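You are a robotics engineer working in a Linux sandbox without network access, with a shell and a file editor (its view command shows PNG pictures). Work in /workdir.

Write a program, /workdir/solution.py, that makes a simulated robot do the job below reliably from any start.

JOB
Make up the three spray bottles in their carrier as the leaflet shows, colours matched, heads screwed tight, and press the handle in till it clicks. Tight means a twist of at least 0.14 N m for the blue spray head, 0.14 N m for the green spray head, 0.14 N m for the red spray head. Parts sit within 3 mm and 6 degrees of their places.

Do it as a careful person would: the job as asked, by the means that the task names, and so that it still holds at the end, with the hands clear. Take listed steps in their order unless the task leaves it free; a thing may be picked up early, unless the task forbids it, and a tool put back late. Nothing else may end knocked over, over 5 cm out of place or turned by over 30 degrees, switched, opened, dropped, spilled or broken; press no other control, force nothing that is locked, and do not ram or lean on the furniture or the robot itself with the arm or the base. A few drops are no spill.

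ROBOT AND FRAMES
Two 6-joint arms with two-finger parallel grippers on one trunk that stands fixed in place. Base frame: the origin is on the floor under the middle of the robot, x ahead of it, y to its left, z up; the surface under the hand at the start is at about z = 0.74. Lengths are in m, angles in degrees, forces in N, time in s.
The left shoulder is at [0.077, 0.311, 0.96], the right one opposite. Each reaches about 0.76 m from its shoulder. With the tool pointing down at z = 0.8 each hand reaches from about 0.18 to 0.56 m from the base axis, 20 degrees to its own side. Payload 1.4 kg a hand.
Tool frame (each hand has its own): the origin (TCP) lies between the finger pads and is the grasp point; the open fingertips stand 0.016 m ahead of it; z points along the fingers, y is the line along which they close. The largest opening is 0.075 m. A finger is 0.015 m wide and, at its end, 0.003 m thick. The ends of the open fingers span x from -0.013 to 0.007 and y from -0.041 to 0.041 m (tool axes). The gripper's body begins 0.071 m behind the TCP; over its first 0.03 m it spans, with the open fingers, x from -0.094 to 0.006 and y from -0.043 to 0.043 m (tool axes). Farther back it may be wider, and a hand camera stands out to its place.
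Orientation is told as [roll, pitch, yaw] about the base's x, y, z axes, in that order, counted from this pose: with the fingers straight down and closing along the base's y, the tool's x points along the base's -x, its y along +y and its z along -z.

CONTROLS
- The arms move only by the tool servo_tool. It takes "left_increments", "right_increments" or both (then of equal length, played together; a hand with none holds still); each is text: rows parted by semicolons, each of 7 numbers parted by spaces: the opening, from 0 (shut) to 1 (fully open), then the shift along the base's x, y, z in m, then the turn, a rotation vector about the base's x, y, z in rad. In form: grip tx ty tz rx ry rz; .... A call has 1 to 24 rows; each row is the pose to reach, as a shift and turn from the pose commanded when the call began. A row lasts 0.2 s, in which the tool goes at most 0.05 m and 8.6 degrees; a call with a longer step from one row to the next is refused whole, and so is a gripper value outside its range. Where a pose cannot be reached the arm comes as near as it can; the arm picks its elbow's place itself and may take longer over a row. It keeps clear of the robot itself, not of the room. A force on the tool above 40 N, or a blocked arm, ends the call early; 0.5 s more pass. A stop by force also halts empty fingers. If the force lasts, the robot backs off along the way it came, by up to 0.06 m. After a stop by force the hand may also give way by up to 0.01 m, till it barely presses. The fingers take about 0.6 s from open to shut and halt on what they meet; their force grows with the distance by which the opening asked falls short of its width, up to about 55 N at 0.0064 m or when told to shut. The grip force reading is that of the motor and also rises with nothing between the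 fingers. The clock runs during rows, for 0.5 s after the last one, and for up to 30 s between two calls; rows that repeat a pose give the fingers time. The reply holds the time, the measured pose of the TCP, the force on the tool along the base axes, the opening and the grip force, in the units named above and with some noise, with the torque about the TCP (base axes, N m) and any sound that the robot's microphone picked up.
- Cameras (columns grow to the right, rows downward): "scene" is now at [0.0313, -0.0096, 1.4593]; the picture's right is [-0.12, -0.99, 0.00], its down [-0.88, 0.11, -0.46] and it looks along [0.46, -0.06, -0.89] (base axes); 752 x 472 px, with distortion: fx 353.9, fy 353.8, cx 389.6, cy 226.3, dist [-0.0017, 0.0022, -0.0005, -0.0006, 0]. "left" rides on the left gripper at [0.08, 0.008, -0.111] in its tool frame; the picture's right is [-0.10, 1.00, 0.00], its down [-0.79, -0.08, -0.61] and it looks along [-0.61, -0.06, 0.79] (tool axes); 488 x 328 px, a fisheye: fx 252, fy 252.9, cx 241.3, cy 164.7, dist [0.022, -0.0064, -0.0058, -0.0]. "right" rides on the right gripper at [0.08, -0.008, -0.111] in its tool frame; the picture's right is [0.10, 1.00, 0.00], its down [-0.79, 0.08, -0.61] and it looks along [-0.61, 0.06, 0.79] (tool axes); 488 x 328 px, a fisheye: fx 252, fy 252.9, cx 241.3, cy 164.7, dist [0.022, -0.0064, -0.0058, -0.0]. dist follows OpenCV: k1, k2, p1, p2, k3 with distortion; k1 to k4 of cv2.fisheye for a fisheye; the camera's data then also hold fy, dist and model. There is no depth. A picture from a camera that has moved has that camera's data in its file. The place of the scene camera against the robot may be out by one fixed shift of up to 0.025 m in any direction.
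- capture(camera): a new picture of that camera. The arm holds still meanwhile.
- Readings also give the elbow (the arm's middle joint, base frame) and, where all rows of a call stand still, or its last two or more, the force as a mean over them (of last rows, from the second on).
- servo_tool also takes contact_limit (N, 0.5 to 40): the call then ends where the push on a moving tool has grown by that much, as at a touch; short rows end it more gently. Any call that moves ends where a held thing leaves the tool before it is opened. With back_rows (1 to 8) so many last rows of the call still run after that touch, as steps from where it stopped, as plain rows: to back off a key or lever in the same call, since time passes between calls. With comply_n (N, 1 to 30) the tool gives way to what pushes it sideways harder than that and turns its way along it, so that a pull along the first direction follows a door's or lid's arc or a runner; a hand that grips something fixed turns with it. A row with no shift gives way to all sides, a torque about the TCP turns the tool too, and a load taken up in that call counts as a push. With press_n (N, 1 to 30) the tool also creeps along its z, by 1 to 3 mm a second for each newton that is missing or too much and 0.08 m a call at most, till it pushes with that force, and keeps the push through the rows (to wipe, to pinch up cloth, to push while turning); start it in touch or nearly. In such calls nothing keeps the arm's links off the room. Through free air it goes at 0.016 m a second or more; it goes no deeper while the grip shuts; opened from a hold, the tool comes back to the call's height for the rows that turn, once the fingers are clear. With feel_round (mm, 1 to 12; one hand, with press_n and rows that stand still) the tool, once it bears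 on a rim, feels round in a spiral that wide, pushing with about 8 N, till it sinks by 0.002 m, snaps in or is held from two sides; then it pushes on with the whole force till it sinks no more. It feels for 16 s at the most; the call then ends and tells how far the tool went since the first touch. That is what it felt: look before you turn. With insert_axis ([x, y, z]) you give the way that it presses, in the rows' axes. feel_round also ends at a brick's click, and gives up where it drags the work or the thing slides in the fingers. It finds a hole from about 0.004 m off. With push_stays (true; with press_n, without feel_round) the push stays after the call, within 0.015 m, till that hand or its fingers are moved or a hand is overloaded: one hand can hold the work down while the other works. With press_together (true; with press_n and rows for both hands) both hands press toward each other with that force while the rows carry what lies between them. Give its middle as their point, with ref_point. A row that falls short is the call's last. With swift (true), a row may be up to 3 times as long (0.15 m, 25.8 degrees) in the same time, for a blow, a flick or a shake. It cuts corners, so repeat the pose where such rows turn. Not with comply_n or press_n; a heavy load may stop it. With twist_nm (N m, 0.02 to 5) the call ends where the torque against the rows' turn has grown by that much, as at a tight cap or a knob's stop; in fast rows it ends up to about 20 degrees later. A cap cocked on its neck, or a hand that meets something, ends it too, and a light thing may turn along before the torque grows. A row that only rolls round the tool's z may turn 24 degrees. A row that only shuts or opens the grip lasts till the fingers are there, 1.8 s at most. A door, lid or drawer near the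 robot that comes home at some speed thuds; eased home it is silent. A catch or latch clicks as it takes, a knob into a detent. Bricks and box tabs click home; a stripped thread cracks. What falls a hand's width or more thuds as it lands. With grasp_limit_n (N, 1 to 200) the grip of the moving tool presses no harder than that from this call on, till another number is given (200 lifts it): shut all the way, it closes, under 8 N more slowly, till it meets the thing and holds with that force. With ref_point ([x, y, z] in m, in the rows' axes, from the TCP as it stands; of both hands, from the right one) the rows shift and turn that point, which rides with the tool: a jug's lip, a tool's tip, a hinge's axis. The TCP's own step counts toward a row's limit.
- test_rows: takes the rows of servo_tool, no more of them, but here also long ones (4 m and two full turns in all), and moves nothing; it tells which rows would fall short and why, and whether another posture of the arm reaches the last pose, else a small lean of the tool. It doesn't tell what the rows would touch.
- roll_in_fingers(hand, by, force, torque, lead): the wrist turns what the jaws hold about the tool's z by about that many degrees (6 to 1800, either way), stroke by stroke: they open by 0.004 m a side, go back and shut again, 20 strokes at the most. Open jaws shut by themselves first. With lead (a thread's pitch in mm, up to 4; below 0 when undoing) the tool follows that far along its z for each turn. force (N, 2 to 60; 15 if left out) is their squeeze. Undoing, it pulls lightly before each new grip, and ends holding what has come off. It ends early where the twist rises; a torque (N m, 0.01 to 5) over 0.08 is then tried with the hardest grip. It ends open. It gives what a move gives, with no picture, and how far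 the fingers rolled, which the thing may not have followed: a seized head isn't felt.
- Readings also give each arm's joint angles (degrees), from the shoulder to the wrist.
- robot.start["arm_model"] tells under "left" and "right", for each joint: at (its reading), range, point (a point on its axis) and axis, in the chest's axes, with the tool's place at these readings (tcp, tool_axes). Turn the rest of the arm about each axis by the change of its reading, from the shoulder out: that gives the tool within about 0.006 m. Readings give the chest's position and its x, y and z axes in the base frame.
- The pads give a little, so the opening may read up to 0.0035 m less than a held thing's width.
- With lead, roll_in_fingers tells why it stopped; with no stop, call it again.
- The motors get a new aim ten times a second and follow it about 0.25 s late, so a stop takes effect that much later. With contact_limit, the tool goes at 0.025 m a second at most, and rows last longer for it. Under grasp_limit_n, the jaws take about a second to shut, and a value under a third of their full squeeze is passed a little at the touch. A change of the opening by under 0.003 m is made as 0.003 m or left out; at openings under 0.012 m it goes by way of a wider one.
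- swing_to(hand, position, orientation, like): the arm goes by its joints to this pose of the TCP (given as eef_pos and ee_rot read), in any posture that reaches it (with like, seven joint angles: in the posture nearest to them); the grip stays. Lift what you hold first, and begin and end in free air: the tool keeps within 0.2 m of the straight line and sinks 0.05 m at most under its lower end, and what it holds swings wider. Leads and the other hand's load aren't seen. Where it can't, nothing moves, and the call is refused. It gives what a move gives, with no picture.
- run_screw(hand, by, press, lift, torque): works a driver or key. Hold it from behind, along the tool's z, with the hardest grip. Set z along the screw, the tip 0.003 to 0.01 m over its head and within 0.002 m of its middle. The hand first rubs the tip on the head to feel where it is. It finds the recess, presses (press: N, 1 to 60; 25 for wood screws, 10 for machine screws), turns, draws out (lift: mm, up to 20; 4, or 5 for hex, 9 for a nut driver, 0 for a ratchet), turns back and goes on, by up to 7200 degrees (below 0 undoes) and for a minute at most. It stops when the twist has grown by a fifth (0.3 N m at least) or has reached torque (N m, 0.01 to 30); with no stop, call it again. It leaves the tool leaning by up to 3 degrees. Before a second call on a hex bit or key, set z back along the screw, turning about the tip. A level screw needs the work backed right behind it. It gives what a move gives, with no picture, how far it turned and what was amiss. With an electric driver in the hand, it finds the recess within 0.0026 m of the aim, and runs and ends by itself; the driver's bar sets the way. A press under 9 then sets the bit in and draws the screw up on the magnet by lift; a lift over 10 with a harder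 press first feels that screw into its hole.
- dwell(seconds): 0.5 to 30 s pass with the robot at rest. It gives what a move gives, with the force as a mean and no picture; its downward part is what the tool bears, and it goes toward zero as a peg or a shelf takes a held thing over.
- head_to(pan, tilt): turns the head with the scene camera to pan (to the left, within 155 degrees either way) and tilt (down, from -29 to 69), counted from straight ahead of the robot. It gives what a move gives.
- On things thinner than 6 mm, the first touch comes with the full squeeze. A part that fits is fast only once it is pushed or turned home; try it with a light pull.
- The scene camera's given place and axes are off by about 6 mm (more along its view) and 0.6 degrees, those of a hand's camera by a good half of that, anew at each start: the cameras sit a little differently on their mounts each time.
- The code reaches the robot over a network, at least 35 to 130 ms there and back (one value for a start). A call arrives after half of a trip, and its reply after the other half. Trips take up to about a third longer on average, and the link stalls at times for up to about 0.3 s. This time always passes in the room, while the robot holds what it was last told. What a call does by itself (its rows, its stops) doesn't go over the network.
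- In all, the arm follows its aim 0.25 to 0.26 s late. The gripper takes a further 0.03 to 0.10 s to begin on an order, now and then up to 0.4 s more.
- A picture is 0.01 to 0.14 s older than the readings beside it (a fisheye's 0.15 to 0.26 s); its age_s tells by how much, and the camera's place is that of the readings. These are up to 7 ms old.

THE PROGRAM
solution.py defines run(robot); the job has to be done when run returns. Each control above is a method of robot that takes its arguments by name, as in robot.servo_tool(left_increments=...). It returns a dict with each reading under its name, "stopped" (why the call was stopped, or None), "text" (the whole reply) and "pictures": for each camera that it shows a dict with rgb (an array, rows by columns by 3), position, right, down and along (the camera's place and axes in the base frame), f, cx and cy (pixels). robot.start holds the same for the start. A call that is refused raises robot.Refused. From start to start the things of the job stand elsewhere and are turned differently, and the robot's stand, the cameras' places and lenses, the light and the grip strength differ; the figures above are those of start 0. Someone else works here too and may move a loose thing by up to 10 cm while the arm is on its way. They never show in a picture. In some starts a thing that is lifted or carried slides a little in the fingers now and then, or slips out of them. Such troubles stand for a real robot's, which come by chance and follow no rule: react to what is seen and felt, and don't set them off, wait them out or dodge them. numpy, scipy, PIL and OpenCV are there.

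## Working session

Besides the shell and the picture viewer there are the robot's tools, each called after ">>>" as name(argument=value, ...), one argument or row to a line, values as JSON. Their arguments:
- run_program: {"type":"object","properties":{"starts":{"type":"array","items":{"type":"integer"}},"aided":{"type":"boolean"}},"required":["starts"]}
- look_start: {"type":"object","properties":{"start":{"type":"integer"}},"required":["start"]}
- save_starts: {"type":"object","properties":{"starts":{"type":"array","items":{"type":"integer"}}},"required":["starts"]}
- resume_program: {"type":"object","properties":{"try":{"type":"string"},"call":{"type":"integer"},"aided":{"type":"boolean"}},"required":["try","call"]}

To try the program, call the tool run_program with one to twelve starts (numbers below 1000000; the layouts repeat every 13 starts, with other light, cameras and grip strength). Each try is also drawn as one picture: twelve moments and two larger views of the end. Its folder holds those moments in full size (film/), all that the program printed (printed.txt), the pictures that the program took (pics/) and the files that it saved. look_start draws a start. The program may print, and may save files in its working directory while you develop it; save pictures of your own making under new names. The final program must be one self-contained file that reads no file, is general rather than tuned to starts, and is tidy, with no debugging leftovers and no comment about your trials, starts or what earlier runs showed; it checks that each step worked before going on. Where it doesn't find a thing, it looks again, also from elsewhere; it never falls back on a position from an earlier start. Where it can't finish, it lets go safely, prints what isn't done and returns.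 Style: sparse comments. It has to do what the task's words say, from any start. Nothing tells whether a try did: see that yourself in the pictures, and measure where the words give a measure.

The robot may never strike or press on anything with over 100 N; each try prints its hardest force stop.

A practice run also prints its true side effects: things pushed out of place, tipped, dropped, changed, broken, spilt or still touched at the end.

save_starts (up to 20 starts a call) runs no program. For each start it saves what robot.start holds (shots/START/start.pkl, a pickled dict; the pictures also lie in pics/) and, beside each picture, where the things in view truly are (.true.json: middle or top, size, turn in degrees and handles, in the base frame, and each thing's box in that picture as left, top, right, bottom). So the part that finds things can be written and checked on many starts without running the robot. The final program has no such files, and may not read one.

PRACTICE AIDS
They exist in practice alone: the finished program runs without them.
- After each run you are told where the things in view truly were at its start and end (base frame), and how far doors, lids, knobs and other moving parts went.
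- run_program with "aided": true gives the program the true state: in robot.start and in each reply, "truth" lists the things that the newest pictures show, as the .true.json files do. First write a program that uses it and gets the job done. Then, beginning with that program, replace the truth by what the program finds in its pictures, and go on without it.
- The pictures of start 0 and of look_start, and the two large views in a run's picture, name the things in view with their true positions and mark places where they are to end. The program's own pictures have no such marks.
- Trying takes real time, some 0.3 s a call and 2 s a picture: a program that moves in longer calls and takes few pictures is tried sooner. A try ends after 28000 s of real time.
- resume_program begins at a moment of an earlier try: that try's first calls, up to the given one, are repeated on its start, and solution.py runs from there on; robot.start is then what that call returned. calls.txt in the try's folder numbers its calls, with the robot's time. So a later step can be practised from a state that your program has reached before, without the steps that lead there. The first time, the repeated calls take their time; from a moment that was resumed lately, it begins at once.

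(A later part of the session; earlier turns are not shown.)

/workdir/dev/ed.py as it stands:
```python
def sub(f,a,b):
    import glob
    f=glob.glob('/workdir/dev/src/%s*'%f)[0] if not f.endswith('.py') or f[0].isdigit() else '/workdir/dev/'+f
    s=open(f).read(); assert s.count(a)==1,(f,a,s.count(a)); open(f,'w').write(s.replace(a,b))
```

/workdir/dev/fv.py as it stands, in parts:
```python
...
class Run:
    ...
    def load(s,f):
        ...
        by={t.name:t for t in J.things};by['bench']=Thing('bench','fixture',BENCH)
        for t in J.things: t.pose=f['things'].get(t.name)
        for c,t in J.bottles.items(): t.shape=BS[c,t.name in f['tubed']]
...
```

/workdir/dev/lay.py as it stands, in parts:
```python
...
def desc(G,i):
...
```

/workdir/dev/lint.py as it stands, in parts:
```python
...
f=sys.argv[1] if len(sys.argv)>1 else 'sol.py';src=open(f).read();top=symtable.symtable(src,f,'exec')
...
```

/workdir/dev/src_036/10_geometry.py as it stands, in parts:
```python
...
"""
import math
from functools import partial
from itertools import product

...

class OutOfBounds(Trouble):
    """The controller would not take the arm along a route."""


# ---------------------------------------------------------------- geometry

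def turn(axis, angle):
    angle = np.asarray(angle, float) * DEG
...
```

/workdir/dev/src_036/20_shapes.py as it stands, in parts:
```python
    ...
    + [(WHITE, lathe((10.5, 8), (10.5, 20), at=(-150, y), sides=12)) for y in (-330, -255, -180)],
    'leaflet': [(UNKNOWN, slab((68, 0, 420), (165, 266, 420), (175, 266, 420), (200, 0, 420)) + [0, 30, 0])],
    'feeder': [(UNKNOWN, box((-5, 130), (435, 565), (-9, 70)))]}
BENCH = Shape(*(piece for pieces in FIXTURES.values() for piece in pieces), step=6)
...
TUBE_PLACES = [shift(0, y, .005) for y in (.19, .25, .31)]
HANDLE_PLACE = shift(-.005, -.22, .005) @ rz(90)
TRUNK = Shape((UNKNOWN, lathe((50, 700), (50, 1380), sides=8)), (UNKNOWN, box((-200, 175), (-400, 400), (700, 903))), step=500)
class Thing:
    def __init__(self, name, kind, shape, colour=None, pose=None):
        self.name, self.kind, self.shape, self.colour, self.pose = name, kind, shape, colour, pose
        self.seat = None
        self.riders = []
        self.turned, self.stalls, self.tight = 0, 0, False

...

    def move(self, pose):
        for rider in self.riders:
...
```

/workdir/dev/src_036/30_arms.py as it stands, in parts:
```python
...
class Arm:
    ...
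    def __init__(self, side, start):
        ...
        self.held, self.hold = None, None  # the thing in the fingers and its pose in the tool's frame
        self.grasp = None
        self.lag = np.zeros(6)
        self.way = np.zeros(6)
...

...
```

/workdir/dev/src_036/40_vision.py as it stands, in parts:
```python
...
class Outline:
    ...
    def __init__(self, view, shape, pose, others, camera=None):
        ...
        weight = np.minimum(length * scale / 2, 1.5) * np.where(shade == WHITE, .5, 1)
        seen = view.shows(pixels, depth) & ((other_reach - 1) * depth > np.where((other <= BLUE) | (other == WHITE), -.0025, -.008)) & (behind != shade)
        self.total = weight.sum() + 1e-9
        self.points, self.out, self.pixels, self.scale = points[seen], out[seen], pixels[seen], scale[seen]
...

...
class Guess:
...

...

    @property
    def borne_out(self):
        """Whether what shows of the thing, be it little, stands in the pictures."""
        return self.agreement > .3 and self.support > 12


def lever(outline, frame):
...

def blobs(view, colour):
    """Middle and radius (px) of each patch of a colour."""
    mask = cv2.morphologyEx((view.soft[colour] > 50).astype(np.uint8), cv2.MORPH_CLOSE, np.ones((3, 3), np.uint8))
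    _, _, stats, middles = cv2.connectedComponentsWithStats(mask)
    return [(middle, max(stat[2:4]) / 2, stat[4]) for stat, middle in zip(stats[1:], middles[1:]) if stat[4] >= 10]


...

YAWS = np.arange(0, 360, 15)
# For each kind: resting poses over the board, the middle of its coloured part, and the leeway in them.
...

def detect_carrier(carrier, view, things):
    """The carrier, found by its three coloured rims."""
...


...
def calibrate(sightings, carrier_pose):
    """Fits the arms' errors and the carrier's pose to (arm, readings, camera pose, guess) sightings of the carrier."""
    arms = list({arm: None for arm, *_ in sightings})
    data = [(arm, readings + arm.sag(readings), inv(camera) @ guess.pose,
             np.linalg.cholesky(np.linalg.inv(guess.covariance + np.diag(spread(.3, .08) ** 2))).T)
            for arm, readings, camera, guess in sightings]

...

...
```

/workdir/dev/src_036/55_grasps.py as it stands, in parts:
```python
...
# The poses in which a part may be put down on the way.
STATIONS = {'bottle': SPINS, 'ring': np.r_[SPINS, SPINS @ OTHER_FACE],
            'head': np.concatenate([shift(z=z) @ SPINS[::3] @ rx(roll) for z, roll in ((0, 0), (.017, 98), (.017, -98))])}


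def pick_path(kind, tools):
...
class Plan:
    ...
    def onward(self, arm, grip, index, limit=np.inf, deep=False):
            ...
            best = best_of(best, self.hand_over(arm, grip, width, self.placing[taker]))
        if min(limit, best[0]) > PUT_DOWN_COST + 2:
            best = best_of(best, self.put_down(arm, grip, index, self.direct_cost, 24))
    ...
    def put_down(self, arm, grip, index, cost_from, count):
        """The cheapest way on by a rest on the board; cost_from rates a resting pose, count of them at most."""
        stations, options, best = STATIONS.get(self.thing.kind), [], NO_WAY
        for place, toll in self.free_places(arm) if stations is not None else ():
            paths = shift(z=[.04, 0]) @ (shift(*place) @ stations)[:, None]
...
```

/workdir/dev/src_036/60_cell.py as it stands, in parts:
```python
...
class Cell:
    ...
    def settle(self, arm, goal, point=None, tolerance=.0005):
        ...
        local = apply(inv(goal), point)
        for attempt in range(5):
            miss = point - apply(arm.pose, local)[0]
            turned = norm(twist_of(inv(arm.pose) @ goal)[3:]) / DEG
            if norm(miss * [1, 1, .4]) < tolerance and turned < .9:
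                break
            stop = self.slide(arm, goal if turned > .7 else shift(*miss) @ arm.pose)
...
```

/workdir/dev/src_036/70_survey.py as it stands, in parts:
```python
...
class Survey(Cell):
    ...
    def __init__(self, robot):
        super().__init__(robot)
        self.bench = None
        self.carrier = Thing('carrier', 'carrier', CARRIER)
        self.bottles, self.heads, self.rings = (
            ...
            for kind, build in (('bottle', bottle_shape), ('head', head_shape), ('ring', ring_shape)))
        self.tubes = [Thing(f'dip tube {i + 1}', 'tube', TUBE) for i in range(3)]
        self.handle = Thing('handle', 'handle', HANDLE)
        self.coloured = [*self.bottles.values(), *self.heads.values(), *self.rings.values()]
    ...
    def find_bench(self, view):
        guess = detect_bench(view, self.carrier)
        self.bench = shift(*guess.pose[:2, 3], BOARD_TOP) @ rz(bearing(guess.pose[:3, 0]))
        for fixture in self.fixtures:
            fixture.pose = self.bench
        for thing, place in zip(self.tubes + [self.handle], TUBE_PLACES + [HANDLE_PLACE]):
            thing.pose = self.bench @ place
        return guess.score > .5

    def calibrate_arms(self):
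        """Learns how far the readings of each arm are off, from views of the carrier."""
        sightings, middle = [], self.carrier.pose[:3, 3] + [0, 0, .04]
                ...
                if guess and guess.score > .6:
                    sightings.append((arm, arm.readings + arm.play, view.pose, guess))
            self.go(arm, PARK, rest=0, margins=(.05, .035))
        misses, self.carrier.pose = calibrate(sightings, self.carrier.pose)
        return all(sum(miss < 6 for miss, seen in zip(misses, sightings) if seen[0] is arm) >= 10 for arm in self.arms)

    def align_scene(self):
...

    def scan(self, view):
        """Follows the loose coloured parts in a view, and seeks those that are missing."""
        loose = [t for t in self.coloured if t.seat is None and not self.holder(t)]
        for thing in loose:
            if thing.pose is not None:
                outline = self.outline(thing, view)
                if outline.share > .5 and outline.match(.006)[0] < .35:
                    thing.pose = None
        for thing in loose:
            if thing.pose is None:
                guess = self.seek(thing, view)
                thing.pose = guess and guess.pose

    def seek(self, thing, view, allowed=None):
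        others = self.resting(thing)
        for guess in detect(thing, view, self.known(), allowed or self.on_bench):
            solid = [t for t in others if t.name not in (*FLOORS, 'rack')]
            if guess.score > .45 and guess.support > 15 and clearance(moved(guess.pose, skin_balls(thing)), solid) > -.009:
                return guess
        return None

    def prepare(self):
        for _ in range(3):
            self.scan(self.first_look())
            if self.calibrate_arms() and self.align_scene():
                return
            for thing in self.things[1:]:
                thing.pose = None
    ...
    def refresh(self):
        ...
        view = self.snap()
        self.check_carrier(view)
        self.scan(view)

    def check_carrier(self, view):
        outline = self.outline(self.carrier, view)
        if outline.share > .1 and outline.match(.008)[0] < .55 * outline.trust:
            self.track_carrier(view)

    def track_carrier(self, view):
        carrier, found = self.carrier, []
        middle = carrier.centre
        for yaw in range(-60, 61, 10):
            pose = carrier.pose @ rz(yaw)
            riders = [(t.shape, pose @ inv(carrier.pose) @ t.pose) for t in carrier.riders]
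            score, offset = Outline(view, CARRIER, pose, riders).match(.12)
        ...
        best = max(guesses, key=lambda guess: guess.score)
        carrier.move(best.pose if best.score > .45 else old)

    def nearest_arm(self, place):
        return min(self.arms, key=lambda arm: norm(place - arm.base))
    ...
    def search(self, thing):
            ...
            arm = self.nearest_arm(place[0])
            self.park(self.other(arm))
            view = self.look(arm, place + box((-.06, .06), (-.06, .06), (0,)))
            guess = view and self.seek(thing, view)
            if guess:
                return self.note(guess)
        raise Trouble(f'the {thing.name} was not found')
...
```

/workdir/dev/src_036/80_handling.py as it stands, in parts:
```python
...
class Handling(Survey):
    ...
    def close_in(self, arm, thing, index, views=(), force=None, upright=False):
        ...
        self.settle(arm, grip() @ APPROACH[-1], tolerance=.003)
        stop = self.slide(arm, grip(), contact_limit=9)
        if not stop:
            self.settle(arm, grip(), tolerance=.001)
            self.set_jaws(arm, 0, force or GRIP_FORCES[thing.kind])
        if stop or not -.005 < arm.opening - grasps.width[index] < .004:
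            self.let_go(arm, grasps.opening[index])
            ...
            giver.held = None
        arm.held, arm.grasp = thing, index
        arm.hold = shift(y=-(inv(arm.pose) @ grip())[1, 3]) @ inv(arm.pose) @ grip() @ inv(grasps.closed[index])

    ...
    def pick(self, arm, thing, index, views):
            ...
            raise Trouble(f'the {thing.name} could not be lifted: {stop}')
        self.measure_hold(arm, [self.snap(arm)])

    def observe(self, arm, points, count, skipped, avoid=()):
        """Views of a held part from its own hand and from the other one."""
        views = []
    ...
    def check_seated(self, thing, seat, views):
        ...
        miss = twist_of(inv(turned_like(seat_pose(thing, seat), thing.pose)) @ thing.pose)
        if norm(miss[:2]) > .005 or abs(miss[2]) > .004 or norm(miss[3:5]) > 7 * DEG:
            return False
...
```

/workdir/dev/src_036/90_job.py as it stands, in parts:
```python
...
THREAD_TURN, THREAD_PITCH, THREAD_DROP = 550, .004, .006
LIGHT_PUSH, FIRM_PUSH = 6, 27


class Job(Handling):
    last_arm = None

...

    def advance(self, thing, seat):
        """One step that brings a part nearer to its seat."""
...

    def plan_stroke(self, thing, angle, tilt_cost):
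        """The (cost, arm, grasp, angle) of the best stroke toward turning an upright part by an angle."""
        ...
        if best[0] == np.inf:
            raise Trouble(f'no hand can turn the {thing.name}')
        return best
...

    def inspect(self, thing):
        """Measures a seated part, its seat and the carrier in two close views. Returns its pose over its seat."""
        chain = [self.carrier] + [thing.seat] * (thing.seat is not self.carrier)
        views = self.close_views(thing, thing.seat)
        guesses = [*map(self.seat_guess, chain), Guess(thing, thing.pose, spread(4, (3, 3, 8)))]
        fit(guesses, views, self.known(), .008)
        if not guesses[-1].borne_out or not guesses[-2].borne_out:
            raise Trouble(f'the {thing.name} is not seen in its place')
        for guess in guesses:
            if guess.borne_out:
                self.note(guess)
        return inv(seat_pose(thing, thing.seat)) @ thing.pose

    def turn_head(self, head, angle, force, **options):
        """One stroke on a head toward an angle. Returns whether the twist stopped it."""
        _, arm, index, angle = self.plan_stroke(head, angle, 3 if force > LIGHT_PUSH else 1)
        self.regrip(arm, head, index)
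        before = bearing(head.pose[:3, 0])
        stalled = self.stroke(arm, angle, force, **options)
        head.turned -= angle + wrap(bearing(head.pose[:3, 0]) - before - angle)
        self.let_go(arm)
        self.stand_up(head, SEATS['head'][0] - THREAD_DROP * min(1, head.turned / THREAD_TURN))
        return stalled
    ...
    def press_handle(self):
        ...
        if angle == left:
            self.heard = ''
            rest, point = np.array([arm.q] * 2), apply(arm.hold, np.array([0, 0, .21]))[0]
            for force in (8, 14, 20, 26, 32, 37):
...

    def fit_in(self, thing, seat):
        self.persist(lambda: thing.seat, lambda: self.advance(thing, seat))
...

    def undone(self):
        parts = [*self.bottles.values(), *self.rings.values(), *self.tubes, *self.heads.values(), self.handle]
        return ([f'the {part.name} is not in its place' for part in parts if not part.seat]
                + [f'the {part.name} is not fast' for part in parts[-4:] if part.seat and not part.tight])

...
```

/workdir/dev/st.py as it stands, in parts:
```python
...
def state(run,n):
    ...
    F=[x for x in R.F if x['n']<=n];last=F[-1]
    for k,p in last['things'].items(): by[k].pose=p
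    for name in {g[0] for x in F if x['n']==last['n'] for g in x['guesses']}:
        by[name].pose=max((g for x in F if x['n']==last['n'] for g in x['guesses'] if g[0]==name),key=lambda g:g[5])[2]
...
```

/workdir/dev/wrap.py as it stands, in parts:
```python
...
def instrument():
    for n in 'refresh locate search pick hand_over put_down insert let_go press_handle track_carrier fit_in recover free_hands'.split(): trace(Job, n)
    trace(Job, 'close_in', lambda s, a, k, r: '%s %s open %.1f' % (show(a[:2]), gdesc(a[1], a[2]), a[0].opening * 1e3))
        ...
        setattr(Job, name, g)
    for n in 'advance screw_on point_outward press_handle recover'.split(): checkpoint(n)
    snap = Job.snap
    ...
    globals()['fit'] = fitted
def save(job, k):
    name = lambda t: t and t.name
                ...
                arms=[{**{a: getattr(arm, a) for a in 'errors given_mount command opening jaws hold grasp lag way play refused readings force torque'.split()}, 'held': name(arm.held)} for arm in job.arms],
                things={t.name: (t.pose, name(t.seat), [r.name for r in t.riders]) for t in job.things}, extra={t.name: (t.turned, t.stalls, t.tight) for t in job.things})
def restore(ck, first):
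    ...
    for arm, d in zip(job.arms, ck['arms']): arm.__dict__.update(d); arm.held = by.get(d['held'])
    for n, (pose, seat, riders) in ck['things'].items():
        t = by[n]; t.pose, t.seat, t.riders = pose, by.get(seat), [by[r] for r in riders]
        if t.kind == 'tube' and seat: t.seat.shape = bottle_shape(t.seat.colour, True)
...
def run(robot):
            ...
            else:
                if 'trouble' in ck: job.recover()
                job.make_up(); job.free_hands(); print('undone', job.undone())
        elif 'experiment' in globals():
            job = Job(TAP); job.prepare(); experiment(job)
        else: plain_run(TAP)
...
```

```bash
cd /workdir/dev; cat > edit1.py <<'E'
from ed import sub
sub('10','''class OutOfBounds(Trouble):
    """The controller would not take the arm along a route."""
''','''class OutOfBounds(Trouble):
    """The controller would not take the arm along a route."""


class NoWay(Trouble):
    """No plan was found, so trying again is of little use till something else has changed."""
''')
# shapes
sub('20','''(200, 0, 420)) + [0, 30, 0])],
    'feeder': [(UNKNOWN, box((-5, 130), (435, 565), (-9, 70)))]}''','''(200, 0, 420)) + [0, 30, 0])]}
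FEEDER = Shape((DARK, box((-39, 59), (-60, 60), (-9, 66))), (WHITE, box((-59, 25), (-36, 36), (66, 67))), step=6)''')
sub('20','''HANDLE_PLACE = shift''','''FEEDER_PLACE = shift(.04, .5)
HANDLE_PLACE = shift''')
sub('20','''    def move(self, pose):''','''    @property
    def load(self):
        """All that rides on it."""
        return [thing for rider in self.riders for thing in (rider, *rider.load)]

    def move(self, pose):''')
# vision
sub('40','''def blobs(view, colour):
    """Middle and radius (px) of each patch of a colour."""
    mask = cv2.morphologyEx((view.soft[colour] > 50).astype(np.uint8), cv2.MORPH_CLOSE, np.ones((3, 3), np.uint8))
    _, _, stats, middles = cv2.connectedComponentsWithStats(mask)
    return [(middle, max(stat[2:4]) / 2, stat[4]) for stat, middle in zip(stats[1:], middles[1:]) if stat[4] >= 10]
''','''def blobs(view, colour, known=()):
    """Middle, radius and area (px) of each patch of a colour, and of what is left of it beside the known things."""
    mask = (view.soft[LIGHT] < -210) & (view.robot > 8) if colour == DARK else view.soft[colour] > 50
    mask = cv2.morphologyEx(mask.astype(np.uint8), cv2.MORPH_CLOSE, np.ones((3, 3), np.uint8))
    rest, found = mask.copy(), {}
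    for thing in known:
        if colour in thing.shape.shades and (apply(inv(view.pose), thing.centre)[0, 2] > thing.shape.radius):
            hull = cv2.convexHull(view.pixels(apply(thing.pose, thing.shape.points)).round().astype(np.int32))
            cv2.polylines(cv2.fillConvexPoly(rest, hull, 0), [hull], True, 0, 5)
    for picture in (mask, rest)[colour == DARK:]:
        _, _, stats, middles = cv2.connectedComponentsWithStats(picture)
        found.update({tuple(stat): (middle, max(stat[2:4]) / 2, stat[4]) for stat, middle in zip(stats[1:], middles[1:])})
    return [blob for blob in found.values() if blob[2] >= 10]
''')
s=open('src/40_vision.py').read()
a=s.index('YAWS = np.arange');b=s.index('def detect_carrier')
s=s[:a]+'''YAWS, FINE_YAWS = rz(np.arange(0, 360, 15)), rz(np.arange(0, 360, 5))
# For each kind: resting poses over the board, and the leeway in them.
RESTS = {'ring': ([np.eye(4)], spread((20, 20, 3), (9, 9, 1))),
         'bottle': ([np.eye(4), *(shift(z=.022) @ YAWS @ ry(90))], spread((20, 20, 4), (1.5, 1.5, 10))),
         'head': ([*(shift(z=.008) @ YAWS), *(shift(z=.019) @ YAWS @ rx(97)), *(shift(z=.019) @ YAWS @ rx(-97))],
                  spread((20, 20, 5), (8, 8, 12))),
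         'tube': (shift(z=.002) @ FINE_YAWS @ ry(86), spread((20, 20, 4), (3, 3, 8))),
         'handle': (shift(z=.006) @ FINE_YAWS @ rx(89), spread((20, 20, 4), (3, 3, 8)))}
# For each kind: the height of the middle of its coloured or dark patch, and that patch's radius.
PATCHES = {'ring': (.0055, .02), 'bottle': (.048, .036), 'head': (.036, .036), 'tube': (.124, .013), 'handle': (.143, .09)}


def patches(thing, view, others, allowed):
    """The pixel of each patch that may be a part, and how far off its middle that may be."""
    eye, wanted = view.pose[:3, 3], PATCHES[thing.kind][1]
    for pixel, size, area in blobs(view, thing.colour, others):
        place = on_level(view, pixel, BOARD_TOP + .02)
        metres = norm(place - eye) / view.focal[0]
        if allowed(place) and 6e-5 < area * metres ** 2 < .02 and (thing.colour != DARK or .35 < size * metres / wanted < 2):
            yield pixel, .012 + abs(size * metres - wanted)


def detect(thing, view, things, allowed):
    """Guesses, best first, of where a loose part rests on the board in a view."""
    rests, sigma = RESTS[thing.kind]
    others, found = [t for t in things if t is not thing], []
    scene = [(t.shape, t.pose) for t in others]
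    for (pixel, radius), rest in product(patches(thing, view, others, allowed), rests):
        spot = (rest @ shift(z=PATCHES[thing.kind][0]))[:3, 3]
        pose = shift(*(on_level(view, pixel, BOARD_TOP + spot[2]) - spot)) @ rest
        score, offset = Outline(view, thing.shape, pose, scene).match(radius)
        place = on_level(view, pixel + offset, BOARD_TOP + spot[2])
        if score > .15 and allowed(place):
            found.append((score, shift(*(place - spot)) @ rest, shift(*place)))
    found.sort(key=lambda item: -item[0])
    guesses = [fit([Guess(thing, pose, sigma, anchor)], [view], things)[0] for _, pose, anchor in found[:3]]
    return sorted(guesses, key=lambda guess: -guess.score)


def detect_leaning(thing, views, things, allowed):
    """Guesses of a part that may rest on or against anything, from where the rays to its patch meet in two views."""
    others, rng, guesses = [t for t in things if t is not thing], np.random.default_rng(0), []
    scene, middle = [(t.shape, t.pose) for t in others], shift(z=PATCHES[thing.kind][0])
    eyes = np.array([view.pose[:3, 3] for view in views])
    meetings = []
    for pair in product(*(patches(thing, view, others, allowed) for view in views)):
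        rays = np.array([view.ray(pixel) for view, (pixel, _) in zip(views, pair)])
        ends = eyes + rays * np.linalg.lstsq(rays.T * [1, -1], eyes[1] - eyes[0], rcond=None)[0][:, None]
        if norm(ends[0] - ends[1]) < .02 and -.02 < ends[0, 2] - BOARD_TOP < .2:
            meetings.append((norm(ends[0] - ends[1]) + sum(radius for _, radius in pair), ends.mean(0)))
    for _, place in sorted(meetings, key=lambda meeting: meeting[0])[:2]:
        turns = Rotation.from_quat(rng.normal(size=(700, 4)))
        for scatter in (12, 6, 3, 0):
            poses = np.array([shift(*place) @ pose_of(np.r_[0, 0, 0, vector]) @ inv(middle) for vector in turns.as_rotvec()])
            above = apply(poses, thing.shape.skin)[..., 2].min(1) > BOARD_TOP - .025
            scores = [sum(Outline(view, thing.shape, pose, scene).match(.015)[0] for view in views) if good else 0
                      for pose, good in zip(poses, above)]
            best = np.argsort(scores)[::-1][:8]
            turns = Rotation.from_rotvec(rng.normal(size=(96, 3)) * scatter * DEG * (np.arange(96) % 12 > 0)[:, None]) \\
                * turns[best.repeat(12)]
        guesses += [fit([Guess(thing, pose, spread(15, 8), shift(*place))], views, things, .015, (7, 5, 4, 3, 2, 2))[0]
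                    for pose in poses[best[:4]]]
    return guesses


'''+s[b:]
open('src/40_vision.py','w').write(s)
sub('40','''        seen = view.shows(pixels, depth) & ((other_reach - 1) * depth > np.where((other <= BLUE) | (other == WHITE), -.0025, -.008)) & (behind != shade)
''','''        leeway = np.where((other <= BLUE) | (other == WHITE), .0025, .008)
        seen = view.shows(pixels, depth) & ((1 - other_reach) * depth < leeway) & (behind != shade)
''')
# grasps
sub('55','''STATIONS = {'bottle': SPINS, 'ring': np.r_[SPINS, SPINS @ OTHER_FACE],
''','''STATIONS = {'bottle': SPINS, 'ring': np.r_[SPINS, SPINS @ OTHER_FACE],
            'tube': (shift(z=.003) @ SPINS[::3, None] @ ry(86) @ shift(z=-.07) @ SPINS[::3]).reshape(-1, 4, 4),
            'handle': (shift(z=.009) @ SPINS[::3, None] @ rx(89) @ shift(z=-.12) @ SPINS[::18]).reshape(-1, 4, 4),
''')
sub('55',"shift(z=.003) @ SPINS[::3, None] @ ry(86)","shift(z=.008) @ SPINS[::3, None] @ ry(86)")
sub('55','''STATIONS.get(self.thing.kind), [], NO_WAY
        for place, toll in self.free_places(arm) if stations is not None else ():''','''STATIONS[self.thing.kind], [], NO_WAY
        for place, toll in self.free_places(arm):''')
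sub('55','''        if min(limit, best[0]) > PUT_DOWN_COST + 2:''','''        if min(limit, best[0]) > PUT_DOWN_COST + (2 if self.thing.colour in COLOURS else 9):''')
# cell
sub('60','''        for attempt in range(5):
            miss = point - apply(arm.pose, local)[0]
''','''        for attempt in range(5):
            miss = point - apply(arm.pose, local)[0]
            if attempt > 1 and norm(miss) > .007:
                raise Trouble(f'the {arm.side} arm is held up')
''')
E
python edit1.py; grep -n "RESTS\|\.colour" src/[5-9]*.py | cut -c1-150
```

```text
src/55_grasps.py:197:        if min(limit, best[0]) > PUT_DOWN_COST + (2 if self.thing.colour in COLOURS else 9):
src/70_survey.py:23:        self.coloured = [*self.bottles.values(), *self.heads.values(), *self.rings.values()]
src/70_survey.py:26:        self.things += [self.carrier, *self.coloured, *self.tubes, self.handle, *self.fixtures]
src/70_survey.py:98:        loose = [t for t in self.coloured if t.seat is None and not self.holder(t)]
src/70_survey.py:157:        sigma = RESTS[thing.kind][2] if thing.kind in RESTS else spread((8, 8, 2), (2, 2, 8))
src/70_survey.py:188:        if thing.kind in RESTS:
src/80_handling.py:15:    return seat.pose @ (WELLS[thing.colour] if thing.kind == 'bottle' else shift(z=SEATS[thing.kind][0]))
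src/90_job.py:29:            outward = bearing((self.carrier.pose @ WELLS[thing.colour] - self.carrier.pose)[:3, 3])
src/90_job.py:130:        place = self.carrier.pose @ (WELLS[thing.colour] if thing.kind == 'head' else np.eye(4))
src/90_job.py:176:        outward = bearing((self.carrier.pose @ WELLS[head.colour] - self.carrier.pose)[:3, 3])
src/90_job.py:215:        bottle.shape = bottle_shape(bottle.colour, with_tube=True)
src/90_job.py:218:        self.fit_in(head, self.bottles[head.colour])
```

```bash
cd /workdir/dev; cat > edit2.py <<'E'
from ed import sub
sub('70',"'tube', TUBE) for","'tube', TUBE, DARK) for")
sub('70',"'handle', HANDLE)","'handle', HANDLE, DARK)\n        self.feeder = Thing('label feeder', 'fixture', FEEDER)")
sub('70',"""        self.things += [self.carrier, *self.coloured, *self.tubes, self.handle, *self.fixtures]
""","""        self.parts = [*self.coloured, *self.tubes, self.handle]
        self.things += [self.carrier, *self.parts, self.feeder, *self.fixtures]
""")
sub('70',"""        self.bench = shift(*guess.pose[:2, 3], BOARD_TOP) @ rz(bearing(guess.pose[:3, 0]))
        for fixture in self.fixtures:
            fixture.pose = self.bench
        for thing, place in zip(self.tubes + [self.handle], TUBE_PLACES + [HANDLE_PLACE]):
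            thing.pose = self.bench @ place
        return guess.score > .5
""","""        self.set_bench(guess.pose)
        self.feeder.pose = self.bench @ FEEDER_PLACE
        feeder = fit([Guess(self.feeder, self.feeder.pose, spread((40, 40, 1), (.1, .1, 3)))], [view], self.known(), .08)[0]
        if feeder.score > .45:
            self.note(feeder)
        return guess.score > .5

    def set_bench(self, pose):
        self.bench = shift(*pose[:2, 3], BOARD_TOP) @ rz(bearing(pose[:3, 0]))
        for fixture in self.fixtures:
            fixture.pose = self.bench
        for thing, place in zip(self.tubes + [self.handle], TUBE_PLACES + [HANDLE_PLACE]):
            thing.pose = self.bench @ place

    def refine_bench(self, views):
        guess = Guess(Thing('bench', 'fixture', BENCH), self.bench, spread((8, 8, 1), (.1, .1, 1.5)))
        fit([guess], views, self.known(*self.fixtures), 0, (12, 9, 6, 4, 3, 2))
        if guess.borne_out:
            self.set_bench(guess.pose)
""")
sub('70','''"""Learns how far the readings of each arm are off, from views of the carrier."""''','''"""Learns how far the readings of each arm are off, from views of the carrier. Returns the views if they agree."""''')
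sub('70',"arm.play, view.pose, guess))","arm.play, view, guess))")
sub('70',"""        return all(sum(miss < 6 for miss, seen in zip(misses, sightings) if seen[0] is arm) >= 10 for arm in self.arms)
""","""        for arm, readings, view, _ in sightings:
            view.pose = arm.tool(readings + arm.sag(readings) + arm.errors[:6]) @ arm.mount
        agreed = [sum(miss < 6 for miss, seen in zip(misses, sightings) if seen[0] is arm) for arm in self.arms]
        return [view for _, _, view, _ in sightings] if min(agreed) >= 10 else []
""")
sub('40',"(arm, readings, camera pose, guess)","(arm, readings, view, guess)")
sub('40',"inv(camera) @ guess.pose,","inv(view.pose) @ guess.pose,")
sub('40',"for arm, readings, camera, guess in sightings]","for arm, readings, view, guess in sightings]")
sub('70',"""            if self.calibrate_arms() and self.align_scene():
                return
""","""            views = self.calibrate_arms()
            if views and self.align_scene():
                return self.refine_bench(views[::2])
""")
s=open('src/70_survey.py').read()
a=s.index('    def scan(');b=s.index('    def prepare(')
s=s[:a]+'''    def scan(self, view):
        """Follows the loose coloured parts in a view, and seeks the parts that are missing."""
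        loose = [t for t in self.parts if t.seat is None and not self.holder(t)]
        for thing in loose:
            if thing.pose is not None and thing.colour in COLOURS:
                outline = self.outline(thing, view)
                if outline.share > .5 and outline.match(.006)[0] < .35:
                    thing.lose()
        for thing in loose:
            if thing.pose is None:
                guesses = detect(thing, view, self.known(), self.on_bench)
                thing.pose = next((guess.pose for guess in guesses if self.plausible(guess)), None)

    def plausible(self, guess):
        solid = [t for t in self.resting(guess.thing) if t.name not in (*FLOORS, 'rack') and t.kind != 'bottle' or not t.seat
                 and t.kind == 'bottle']
        return guess.score > .45 and guess.support > 15 and clearance(moved(guess.pose, skin_balls(guess.thing)), solid) > -.009

'''+s[b:]
s=s.replace('''        solid = [t for t in self.resting(guess.thing) if t.name not in (*FLOORS, 'rack') and t.kind != 'bottle' or not t.seat
                 and t.kind == 'bottle']
''','''        solid = [t for t in self.resting(guess.thing, self.carrier, *self.carrier.load) if t.name not in (*FLOORS, 'rack')
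                 and 'stand' not in t.name]
''')
a=s.index('    def check_carrier(');b=s.index('    def track_carrier(')
s=s[:a]+'''    def check_carrier(self, view):
        """Follows the carrier if a view shows that it has been moved. Returns whether it has."""
        outline = self.outline(self.carrier, view)
        gone = outline.share > .1 and outline.match(.008)[0] < .55 * outline.trust
        if gone:
            self.track_carrier(view)
        return gone

'''+s[b:]
s=s.replace('''        self.check_carrier(view)
        self.scan(view)
''','''        self.check_carrier(view)
        self.scan(view)
        if norm(twist_of(inv(self.measured_carrier) @ self.carrier.pose) / spread(10, 10)) > 1:
            self.measure_carrier()
''') if 0 else s
a=s.index('    def nearest_arm(')
s=s[:a]+'''    def measure_carrier(self):
        guess = Guess(self.carrier, self.carrier.pose, spread((10, 10, 2), (.3, .3, 8)))
        fit([guess], self.close_views(self.carrier), self.known(), .012, (9, 7, 5, 4, 3, 2, 2))
        if not guess.borne_out:
            raise Trouble('the carrier is not where it was')
        self.note(guess)

    def views_of(self, points, skipped):
        arm, views = min(self.arms, key=lambda arm: norm(points.mean(0) - arm.base) + bool(arm.held)), []
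        self.park(self.other(arm))
        for _ in range(2):
            views += filter(None, [self.look(arm, points, views, skipped)])
        return views

    def close_views(self, thing, *also):
        """Two views of a thing, and of what else is to show with it."""
        views = self.views_of(np.vstack([marks(thing), *(marks(other, 5) for other in also)]), [thing, *also])
        if not views:
            raise Trouble(f'the {thing.name} cannot be seen')
        return views

    def resting_guess(self, thing, pose):
        return Guess(thing, pose, RESTS[thing.kind][1], shift(*apply(pose, thing.shape.centre)[0]))

    def sight(self, thing, views, place, *poses):
        """The best guess at a loose part near a place in close views, if there is a good one."""
        def near(spot):
            return norm(spot - place) < .15 and self.on_bench(spot)

        poses += tuple(guess.pose for guess in detect(thing, views[0], self.known(), near))
        if thing.kind == 'bottle':
            poses += tuple(pose @ shift(z=.098) @ rx(180) for pose in poses[:2] if lean(pose) > 45)
        guesses = [fit([self.resting_guess(thing, pose)], views, self.known(), .015, (7, 5, 4, 3, 2, 2))[0] for pose in poses]
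        score = max((guess.score for guess in guesses), default=0)
        if score < .6 and len(views) == 2:
            guesses += [guess for guess in detect_leaning(thing, views, self.known(), near) if guess.score > score + .08]
        return max(filter(self.plausible, guesses), key=lambda guess: guess.score, default=None)

    def search(self, thing):
        """Looks for a part with the hands' cameras: where it was last, where a patch like it shows, and all over the bench."""
        view, last = self.snap(), self.carrier.centre if thing.last_place is None else thing.last_place
        spots = [on_level(view, pixel, BOARD_TOP + .02) for pixel, _ in patches(thing, view, self.known(), self.on_bench)]
        spread_out = apply(self.bench, box((-.15, .05), (-.42, -.2, 0, .2, .42), (.02,)))
        tried = []
        for group in ([np.r_[last[:2], BOARD_TOP + .03]], spots, spread_out):
            for place in sorted(group, key=lambda spot: norm(spot - last)):
                if all(norm(place - earlier) > .06 for earlier in tried):
                    tried.append(place)
                    views = self.views_of(place + box((-.05, .05), (-.05, .05), (0,)), [])
                    guess = views and self.sight(thing, views, place)
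                    if guess:
                        return self.note(guess)
        raise NoWay(f'the {thing.name} was not found')

    def locate(self, thing):
        """Measures a resting part and its neighbours in two close views, which it returns."""
        if thing.pose is None:
            self.search(thing)
        views = self.close_views(thing)
        guess = self.sight(thing, views, thing.centre, thing.pose)
        if not guess:
            thing.lose()
            raise Trouble(f'the {thing.name} is not where it was')
        self.note(guess)
        for other in self.resting(thing):
            if other in (*self.parts, self.feeder) and other.seat is None and norm(other.centre - thing.centre) < .2:
                guess = fit([self.resting_guess(other, other.pose)], views, self.known(), .012)[0]
                if guess.score > .55 and guess.support > 60:
                    self.note(guess)
        return views
'''
open('src/70_survey.py','w').write(s)
sub('70','''        return Guess(thing, pose, RESTS[thing.kind][1], shift(*apply(pose, thing.shape.centre)[0]))''',
'''        sigma = RESTS[thing.kind][1] if thing.kind in RESTS else spread((8, 8, 1), (.1, .1, 2))
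        return Guess(thing, pose, sigma, shift(*apply(pose, thing.shape.centre)[0]))''')
sub('70','''        """Follows the carrier if a view shows that it has been moved. Returns whether it has."""
        outline = self.outline(self.carrier, view)
        gone = outline.share > .1 and outline.match(.008)[0] < .55 * outline.trust
        if gone:
            self.track_carrier(view)
        return gone
''','''        outline = self.outline(self.carrier, view)
        if outline.share > .1 and outline.match(.008)[0] < .55 * outline.trust:
            self.track_carrier(view)
''')
sub('70','''        self.check_carrier(view)
        self.scan(view)
''','''        self.check_carrier(view)
        self.scan(view)
        if self.carrier_moved:
            self.measure_carrier()
''')
sub('70','''        self.bench = None
''','''        self.bench, self.carrier_moved = None, False
''')
sub('70','''        carrier.move(best.pose if best.score > .45 else old)
''','''        carrier.move(best.pose if best.score > .45 else old)
        self.carrier_moved |= norm(twist_of(inv(old) @ carrier.pose) / spread(8, 8)) > 1
''')
sub('70','''            raise Trouble('the carrier is not where it was')
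        self.note(guess)
''','''            raise Trouble('the carrier is not where it was')
        self.note(guess)
        self.carrier_moved = False
''')
sub('70',"riders = [(t.shape, pose @ inv(carrier.pose) @ t.pose) for t in carrier.riders]","riders = [(t.shape, pose @ inv(carrier.pose) @ t.pose) for t in carrier.load]")
sub('20','''        self.seat = None
        self.riders = []
''','''        self.seat, self.riders, self.last_place = None, [], None
''')
sub('20','''    def move(self, pose):''','''    def lose(self):
        if self.seat:
            self.seat.riders.remove(self)
        self.last_place, self.pose, self.seat = self.centre, None, None

    def move(self, pose):''')
# handling
sub('80','''        stop = self.slide(arm, grip(), contact_limit=9)
        if not stop:
            self.settle(arm, grip(), tolerance=.001)
            self.set_jaws(arm, 0, force or GRIP_FORCES[thing.kind])
        if stop or not''','''        touched = self.slide(arm, grip(), contact_limit=9)
        held_up = norm((arm.pose - grip())[:3, 3]) > (.004 if touched else .008)
        if not held_up:
            if not touched:
                self.settle(arm, grip(), tolerance=.001)
            self.set_jaws(arm, 0, force or GRIP_FORCES[thing.kind])
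        if held_up or not''')
sub('80',"arm.held, arm.grasp = thing, index\n","arm.held, arm.grasp, arm.mishaps = thing, index, 0\n")
sub('30',"        self.grasp = None\n","        self.grasp, self.mishaps = None, 0\n")
sub('80','''        self.measure_hold(arm, [self.snap(arm)])
        self.slide(arm, shift(z=.008) @ path[-1] @ inv(arm.hold))
        self.slide(arm, shift(z=-.002) @ path[-1] @ inv(arm.hold), contact_limit=4)
''','''        with suppress(Trouble):
            self.measure_hold(arm, [self.snap(arm)])
        self.slide(arm, shift(z=.008) @ path[-1] @ inv(arm.hold), contact_limit=10)
        self.slide(arm, shift(z=-.002) @ path[-1] @ inv(arm.hold), contact_limit=4)
''')
sub('10',"import math\n","import math\nfrom contextlib import suppress\n")
sub('80',"or abs(miss[2]) > .004 or","or not -.009 < miss[2] < .004 or")
sub('80','''        self.park(self.other(arm))
        self.go(arm, arm.solve(path[0] @ inv(arm.hold)))
        bring(at(hover), .002)
''','''        self.park(self.other(arm))
        self.go(arm, arm.solve(path[0] @ inv(arm.hold)))
        bring(at(hover), .002)
        self.heard = ''
''')
# job
s=open('src/90_job.py').read()
a=s.index('    def advance(');b=s.index('    def plan_stroke(')
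s=s[:a]+'''    def plan_pick(self, thing, seat):
        for improvising in ([], self.arms):
            for arm in improvising:
                GRASPS[thing.kind].improvise(arm, thing, self.resting(thing))
            plan = Plan(self, thing, *self.entries(thing, seat))
            for deep in (False, True):
                cost, arm, index = plan.pick(thing.pose, deep)
                if cost < np.inf:
                    return arm, index
        raise NoWay(f'the {thing.name} is out of reach')

    def advance(self, thing, seat):
        """One step that brings a part nearer to its seat."""
        arm = self.holder(thing)
        if arm is None:
            self.refresh()
            views = self.locate(thing)
            if norm((thing.pose - seat_pose(thing, seat))[:3, 3]) > .02 or not self.check_seated(thing, seat, views):
                arm, index = self.plan_pick(thing, seat)
                self.pick(arm, thing, index, views)
            return
        cost, action, *details = Plan(self, thing, *self.entries(thing, seat)).onward(arm, inv(arm.hold), arm.grasp, deep=True)
        if cost == np.inf:
            raise NoWay(f'there is no way on for the {thing.name}')
        if action == 'hand over':
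            return self.hand_over(arm, *details)
        if action == 'put down':
            return self.put_down(arm, *details)
        self.insert(arm, seat, *details)
        self.let_go(arm)
        views = [self.snap(arm), self.snap(self.other(arm))]
        views[1].noise = OTHER_VIEW_NOISE
        if not self.check_seated(thing, seat, views) and not self.check_seated(thing, seat, self.close_views(thing, seat)):
            raise Trouble(f'the {thing.name} does not sit right')

    def set_down(self, arm):
        cost, _, *details = Plan(self, arm.held).put_down(arm, inv(arm.hold), arm.grasp, lambda rest: 0, 4)
        if cost == np.inf:
            raise NoWay(f'there is no place to set the {arm.held.name} down')
        self.put_down(arm, *details)

    def reach(self, carrier_poses):
        """How far the farthest well is from the shoulder that is nearer to it."""
        wells = apply(carrier_poses, np.array(list(WELLS.values()))[:, :3, 3])[..., :2]
        return np.min([norm(wells - arm.base[:2]) for arm in self.arms], 0).max(-1)

    def towed(self, pin, pull):
        """How the carrier moves as it trails a bottle at pin that is pulled."""
        askew = wrap(bearing(pin - self.carrier.pose[:3, 3]) - bearing(pull))
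        angle = 2 * np.arctan(np.tan(askew * DEG / 2) * np.exp(-norm(pull) / TRAILING)) / DEG - askew
        return shift(*(pin + pull).T) @ rz(angle) @ shift(*-pin)

    def plan_haul(self):
        """The (arm, bottle, grasp, pull) by which the carrier may best be drawn nearer, if there is one."""
        carrier, grasps, options = self.carrier, GRASPS['bottle'], []
        fixed = self.resting(carrier, *carrier.load)
        body = np.vstack([moved(t.pose, skin_balls(t)) for t in (carrier, *carrier.load) if t.kind in ('carrier', 'head')])
        for bottle, way in product((t for t in carrier.riders if t.kind == 'bottle'), range(90, 271, 10)):
            pulls = np.arange(0, .27, .015)[:, None] * rz(way)[:3, 0]
            moves = self.towed(bottle.pose[:3, 3], pulls)
            room = clearance(moved(moves, body), split_floors(fixed)[1], .06)
            depth = (inv(self.bench) @ moves @ carrier.pose)[:, 0, 3]
            clear = np.cumprod((room > min(.012, room[0] - .002)) & (depth > min(-.17, depth[0] - .002)))
            gain = self.reach(carrier.pose) - np.maximum(self.reach(moves @ carrier.pose), EASY_REACH)
            cost = np.where(clear * gain > .02, norm(pulls) * 8 - gain * 100 - room * 40, np.inf)
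            options += [(cost[i], bottle, pulls[i], moves[i]) for i in cheapest(cost, 1)]
        best, takings = NO_WAY, {}
        for (cost, bottle, pull, move), arm in product(sorted(options, key=lambda option: option[0])[:16], self.arms):
            if cost < best[0] and not arm.held:
                tools = (bottle.pose @ grasps.poses)[:, None] @ APPROACH
                if (arm, bottle) not in takings:
                    takings[arm, bottle] = rate(arm, tools, grasps.opening, self.resting(bottle)) + self.grudges(bottle, arm)
                able = cheapest(takings[arm, bottle], 150)
                arrived = [Thing(t.name, t.kind, t.shape, pose=move @ t.pose) for t in (carrier, *carrier.load)
                           if t not in (bottle, *bottle.load)]
                ways = shift(*np.outer(pull, np.linspace(0, 1, 6))) @ tools[able, :1]
                total = cost + takings[arm, bottle][able] + np.maximum(
                    rate(arm, ways, grasps.opening[able], fixed),
                    rate(arm, shift(*pull) @ tools[able], grasps.opening[able], fixed + arrived))
                best = best_of(best, *((total[i], arm, bottle, able[i], pull) for i in cheapest(total, 1)))
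        return best[1:] if best[0] < np.inf else None

    def haul(self, arm, bottle, index, pull):
        self.park(self.other(arm))
        self.close_in(arm, bottle, index)
        before, start = bottle.pose, arm.pose
        try:
            self.slide(arm, shift(*pull + [0, 0, .001]) @ start, contact_limit=14)
        finally:
            bottle.pose = before
            self.carrier.move(self.towed(before[:3, 3], (arm.pose - start)[:3, 3] * [1, 1, 0]) @ self.carrier.pose)
            bottle.move(turned_like(bottle.pose, before))
            self.carrier_moved = True
            self.let_go(arm)
        self.park(arm)
        self.track_carrier(self.snap())
        self.measure_carrier()

'''+s[b:]
a=s.index('    def inspect(');b=s.index('    def turn_head(')
s=s[:a]+'''    def inspect(self, thing):
        """Measures a seated part, its seat and the carrier in two close views. Returns its pose over its seat."""
        chain = [self.carrier] + [thing.seat] * (thing.seat is not self.carrier)
        views, best = self.close_views(thing, thing.seat), None
        for angle in sorted(range(-160, 181, 20), key=abs):
            guesses = [*map(self.seat_guess, chain), Guess(thing, thing.pose @ rz(angle), spread(4, (3, 3, 8)))]
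            fit(guesses, views, self.known(), .008)
            if best is None or guesses[-1].score > best[-1].score + .05:
                best = guesses
            if best[-1].score > .62:
                break
        if not any(guess.borne_out for guess in best[:-1]):
            raise Trouble('the carrier is not seen in its place')
        if not best[-1].borne_out:
            thing.lose()
            raise Trouble(f'the {thing.name} has left its place')
        for guess in best:
            if guess.borne_out:
                self.note(guess)
        return inv(seat_pose(thing, thing.seat)) @ thing.pose

'''+s[b:]
a=s.index('    def fit_in(');b=s.index('    def undone(')
s=s[:a]+'''    def next_step(self, thing, seat):
        """The step that a part needs next, or None once it is done."""
        fastened = thing.kind in ('head', 'handle')
        if not thing.seat:
            step = partial(self.advance, thing, seat)
        elif fastened and not thing.tight:
            step = partial(self.screw_on, thing) if thing.kind == 'head' else self.press_handle
        elif thing.kind == 'head' and abs(self.off_outward(thing)) > 4:
            step = partial(self.point_outward, thing)
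        else:
            return None
        if self.reach(self.carrier.pose) > (TURNING_REACH if fastened else PLACING_REACH):
            plan = self.plan_haul()
            if plan:
                return partial(self.haul, *plan)
        return step

    def recover(self):
        """Takes stock after a step has failed."""
        self.call('dwell', seconds=.5)
        for arm in self.arms:
            if arm.held and arm.held.seat:
                self.let_go(arm)
            elif arm.held and arm.opening < max(.003, GRASPS[arm.held.kind].width[arm.grasp] - .005):
                arm.held.lose()
                arm.held = None
            arm.mishaps += 1
        self.check_carrier(self.snap())
        for arm in self.arms:
            if arm.held and arm.mishaps > 2:
                with suppress(NoWay):
                    self.set_down(arm)
        self.refresh()

    def persist(self, next_step, thing=None, doubtful=False):
        """Takes steps till there is none left, and takes stock after each one that fails."""
        patience = 8
        for _ in range(60):
            try:
                if doubtful:
                    self.recover()
                    if thing and thing.seat and thing.kind in ('head', 'handle'):
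                        self.inspect(thing)
                    doubtful = False
                step = next_step()
                if step is None:
                    return
                step()
            except (Trouble, ValueError) as trouble:
                doubtful, patience = True, patience - (4 if isinstance(trouble, NoWay) else 1)
                if patience <= 0:
                    raise Trouble(trouble)
                print(f'Trying again: {trouble}.')
        raise Trouble('it took too many steps')

    def complete(self, thing, seat):
        self.persist(partial(self.next_step, thing, seat), thing, doubtful=thing.seat is not None)

    def fit_tube(self, bottle):
        tube = min(self.tubes, key=lambda tube: (tube.seat is not bottle, tube.seat is not None, tube.last_place is not None))
        self.complete(tube, bottle)
        bottle.shape = bottle_shape(bottle.colour, with_tube=True)

    def far_first(self, arm):
        return sorted(COLOURS, key=lambda colour: -norm((self.carrier.pose @ WELLS[colour])[:3, 3] - arm.base))

    def stages(self):
        """The leaflet's steps in their order, each as tasks whose order is free; then a last check."""
        left, right = self.arms
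        yield [partial(self.complete, self.bottles[colour], self.carrier) for colour in self.far_first(left)]
        yield [partial(self.complete, self.rings[colour], self.bottles[colour]) for colour in self.far_first(left)]
        yield [partial(self.fit_tube, self.bottles[colour]) for colour in self.far_first(left)]
        heads = [partial(self.complete, self.heads[colour], self.bottles[colour]) for colour in self.far_first(right)]
        yield heads
        yield [partial(self.complete, self.handle, self.carrier)]
        yield heads

    def make_up(self):
        for tasks in self.stages():
            tasks, spare = list(tasks), len(tasks) + 1
            while tasks:
                task = tasks.pop(0)
                try:
                    task()
                except Trouble as trouble:
                    if not spare:
                        raise
                    print(f'Left for later: {trouble}.')
                    tasks, spare = tasks + [task], spare - 1
                    self.free_hands()

    def free_hands(self):
        """Sets down whatever is held and draws the arms back."""
        def next_step():
            steps = [partial(self.set_down, arm) for arm in self.arms if arm.held]
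            steps += [partial(self.park, arm) for arm in self.arms if travel(arm.q, PARK) > 8]
            return steps[0] if steps else None

        self.persist(next_step, doubtful=any(arm.held for arm in self.arms))

'''+s[b:]
open('src/90_job.py','w').write(s)
sub('90',"LIGHT_PUSH, FIRM_PUSH = 6, 27\n","LIGHT_PUSH, FIRM_PUSH = 6, 27\n# How far from a shoulder a well may be for easy work, for turning a head and for placing a part.\nEASY_REACH, TURNING_REACH, PLACING_REACH = .47, .54, .63\nTRAILING = .17  # the length of pull over which the carrier swings in behind a bottle\n")
sub('90',"raise Trouble(f'no hand can turn","raise NoWay(f'no hand can turn")
sub('90',"            self.heard = ''\n","")
sub('90',"""        parts = [*self.bottles.values(), *self.rings.values(), *self.tubes, *self.heads.values(), self.handle]
        return ([f'the {part.name} is not in its place' for part in parts if not part.seat]
                + [f'the {part.name} is not fast' for part in parts[-4:] if part.seat and not part.tight])""",
"""        return ([f'the {part.name} is not in its place' for part in self.parts if not part.seat]
                + [f'the {part.name} is not fast' for part in (*self.heads.values(), self.handle) if part.seat and not part.tight])""")
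sub('wrap.py',"track_carrier fit_in recover","track_carrier haul set_down measure_carrier recover")
sub('wrap.py',"'advance screw_on point_outward press_handle recover'.split(): checkpoint","'advance screw_on point_outward press_handle recover haul'.split(): checkpoint")
sub('wrap.py',"extra={t.name: (t.turned, t.stalls, t.tight) for t in job.things})","extra={t.name: (t.turned, t.stalls, t.tight) for t in job.things}, last={t.name: t.last_place for t in job.things}, added={k: [getattr(g, a)[BASE[k]:] for a in GA] for k, g in GRASPS.items()})")
sub('wrap.py',"def save(job, k):","BASE = {k: len(g.poses) for k, g in GRASPS.items()}\nGA = 'poses closed width opening cost firm'.split()\ndef save(job, k):")
sub('wrap.py',"""    for n, (pose, seat, riders) in ck['things'].items():
""","""    for k, vs in ck.get('added', {}).items():
        n0 = (GRASPS[k].cost < IMPROVISED_COST).sum()
        for a, v in zip('poses closed width opening cost firm'.split(), vs): setattr(GRASPS[k], a, np.concatenate([getattr(GRASPS[k], a)[:n0], v]))
    for n, p in ck.get('last', {}).items(): by[n].last_place = p
    if 'feeder' in ck['things']: del ck['things']['feeder']; job.feeder.pose = job.bench @ FEEDER_PLACE
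    for n, (pose, seat, riders) in ck['things'].items():
""")
sub('wrap.py',"""                if 'trouble' in ck: job.recover()
""","""                if 'trouble' in ck: job.recover()
                todo = job.stages; done = lambda t: t.func.__name__ == 'fit_tube' and any(x.seat is t.args[0] for x in job.tubes) or t.func.__name__ == 'complete' and t.args[0].seat and t.args[0].kind in ('bottle', 'ring')
                job.stages = lambda: ([t for t in ts if not done(t)] for ts in todo())
""")
sub('fv.py',"for t in J.things: t.pose=f['things'].get(t.name)","for t in J.things: t.pose=f['things'].get(t.name)")
sub('st.py',"for k,p in last['things'].items(): by[k].pose=p","for k,p in last['things'].items():\n        if k in by: by[k].pose=p")
E
python edit2.py && ./build.sh && python lint.py; sed -n 30,70p src/10_geometry.py | grep -A7 "def shift\|def apply"
```

```text
unused local lathe ring
unused local loft angles
unused local __init__ rest
unused local finger_balls z
unused local detect sigma
unused local detect_leaning middle
unused local detect_leaning place
unused local detect_bench bench
unused local misses pose
unused local follow marks
unused local look scene
unused local look balls
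unused local genexpr kind
unused local genexpr build
unused local calibrate_arms misses
unused local reach wells
unused local plan_haul move
long 1267 133
def shift(x=0.0, y=0.0, z=0.0):
    x, y, z = np.broadcast_arrays(x, y, z)
    out = np.zeros(x.shape + (4, 4)) + np.eye(4)
    out[..., 0, 3], out[..., 1, 3], out[..., 2, 3] = x, y, z
    return out


def inv(pose):
```

```bash
cd /workdir/dev; cat > t7.py <<'E'
from st import *
def first(run,pat):
    for l in open(f'/workdir/runs/{run}/log.txt'):
        if re.search('===== '+pat,l): return int(l.split()[0])
for run in sys.argv[1:]:
    n=first(run,r'advance \w+ head')
    if n is None: print(run,'none');continue
    j,by,R=state(run,n);t0=time.time();r=j.reach(j.carrier.pose)
    p=j.plan_haul() if r>.5 else None
    print(run,n,'reach %.3f'%r,(inv(j.bench)@j.carrier.pose)[:2,3],end=' ')
    if p:
        arm,b,i,pull=p;c=j.towed(b.pose[:3,3],pull)
        print(arm.side,b.name,desc(GRASPS['bottle'],i),pull,'->%.3f'%j.reach(c@j.carrier.pose),'turn %.0f'%bearing(c[:3,0]),(inv(j.bench)@c@j.carrier.pose)[:2,3],'%.1fs'%(time.time()-t0))
    else: print('no haul')
E
OMP_NUM_THREADS=1 python t7.py 035_start{9,22,25,4,7,10,11,16,17,19,20} 032_start{0,1,2,8,3,6,12} 2>&1 | cut -c1-200
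```

```text
Traceback (most recent call last):
  File "/workdir/dev/t7.py", line 8, in <module>
    j,by,R=state(run,n);t0=time.time();r=j.reach(j.carrier.pose)
           ~~~~~^^^^^^^
  File "/workdir/dev/st.py", line 11, in state
    j=restore(ck,pickle.load(open('/workdir/shots/0/start.pkl','rb')));by={t.name:t for t in j.things}
  File "<string>", line 15, in restore
KeyError: 'feeder'
```

```bash
cd /workdir/dev; python - <<'E'
from ed import sub
sub('wrap.py',"    if 'feeder' in ck['things']: del ck['things']['feeder']; job.feeder.pose = job.bench @ FEEDER_PLACE\n","    if 'feeder' in ck['things']: del ck['things']['feeder']; ck['extra'].pop('feeder'); job.feeder.pose = job.bench @ FEEDER_PLACE\n")
E
ls -d ../runs/032*; OMP_NUM_THREADS=1 python t7.py 035_start{9,22,25,4,7,10,11,16,17,19,20} 032_start{0,1,2,8} 2>&1 | cut -c1-200
```

```text
../runs/032_start0
../runs/032_start1
../runs/032_start12
../runs/032_start2
../runs/032_start3
../runs/032_start6
../runs/032_start7
../runs/032_start8
035_start9 440 reach 0.602 [-0.104 -0.006] right green bottle w52 t60 [-0.141  0.051  0.   ] ->0.456 turn -2 [-0.168  0.13 ] 0.2s
035_start22 379 reach 0.612 [-0.106 -0.008] left green bottle w52 t60 [-0.182  0.105  0.   ] ->0.433 turn -10 [-0.169  0.191] 0.3s
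035_start25 470 reach 0.589 [-0.045 -0.043] right red bottle w52 t60 [-0.156  0.09   0.   ] ->0.480 turn -54 [-0.168  0.006] 0.2s
035_start4 none
035_start7 366 reach 0.458 [-0.056  0.025] no haul
035_start10 none
035_start11 none
035_start16 422 reach 0.487 [-0.075  0.014] no haul
035_start17 none
035_start19 429 reach 0.444 [-0.158  0.003] no haul
035_start20 410 reach 0.462 [-0.055  0.024] no haul
032_start0 none
032_start1 none
032_start2 none
032_start8 none
```

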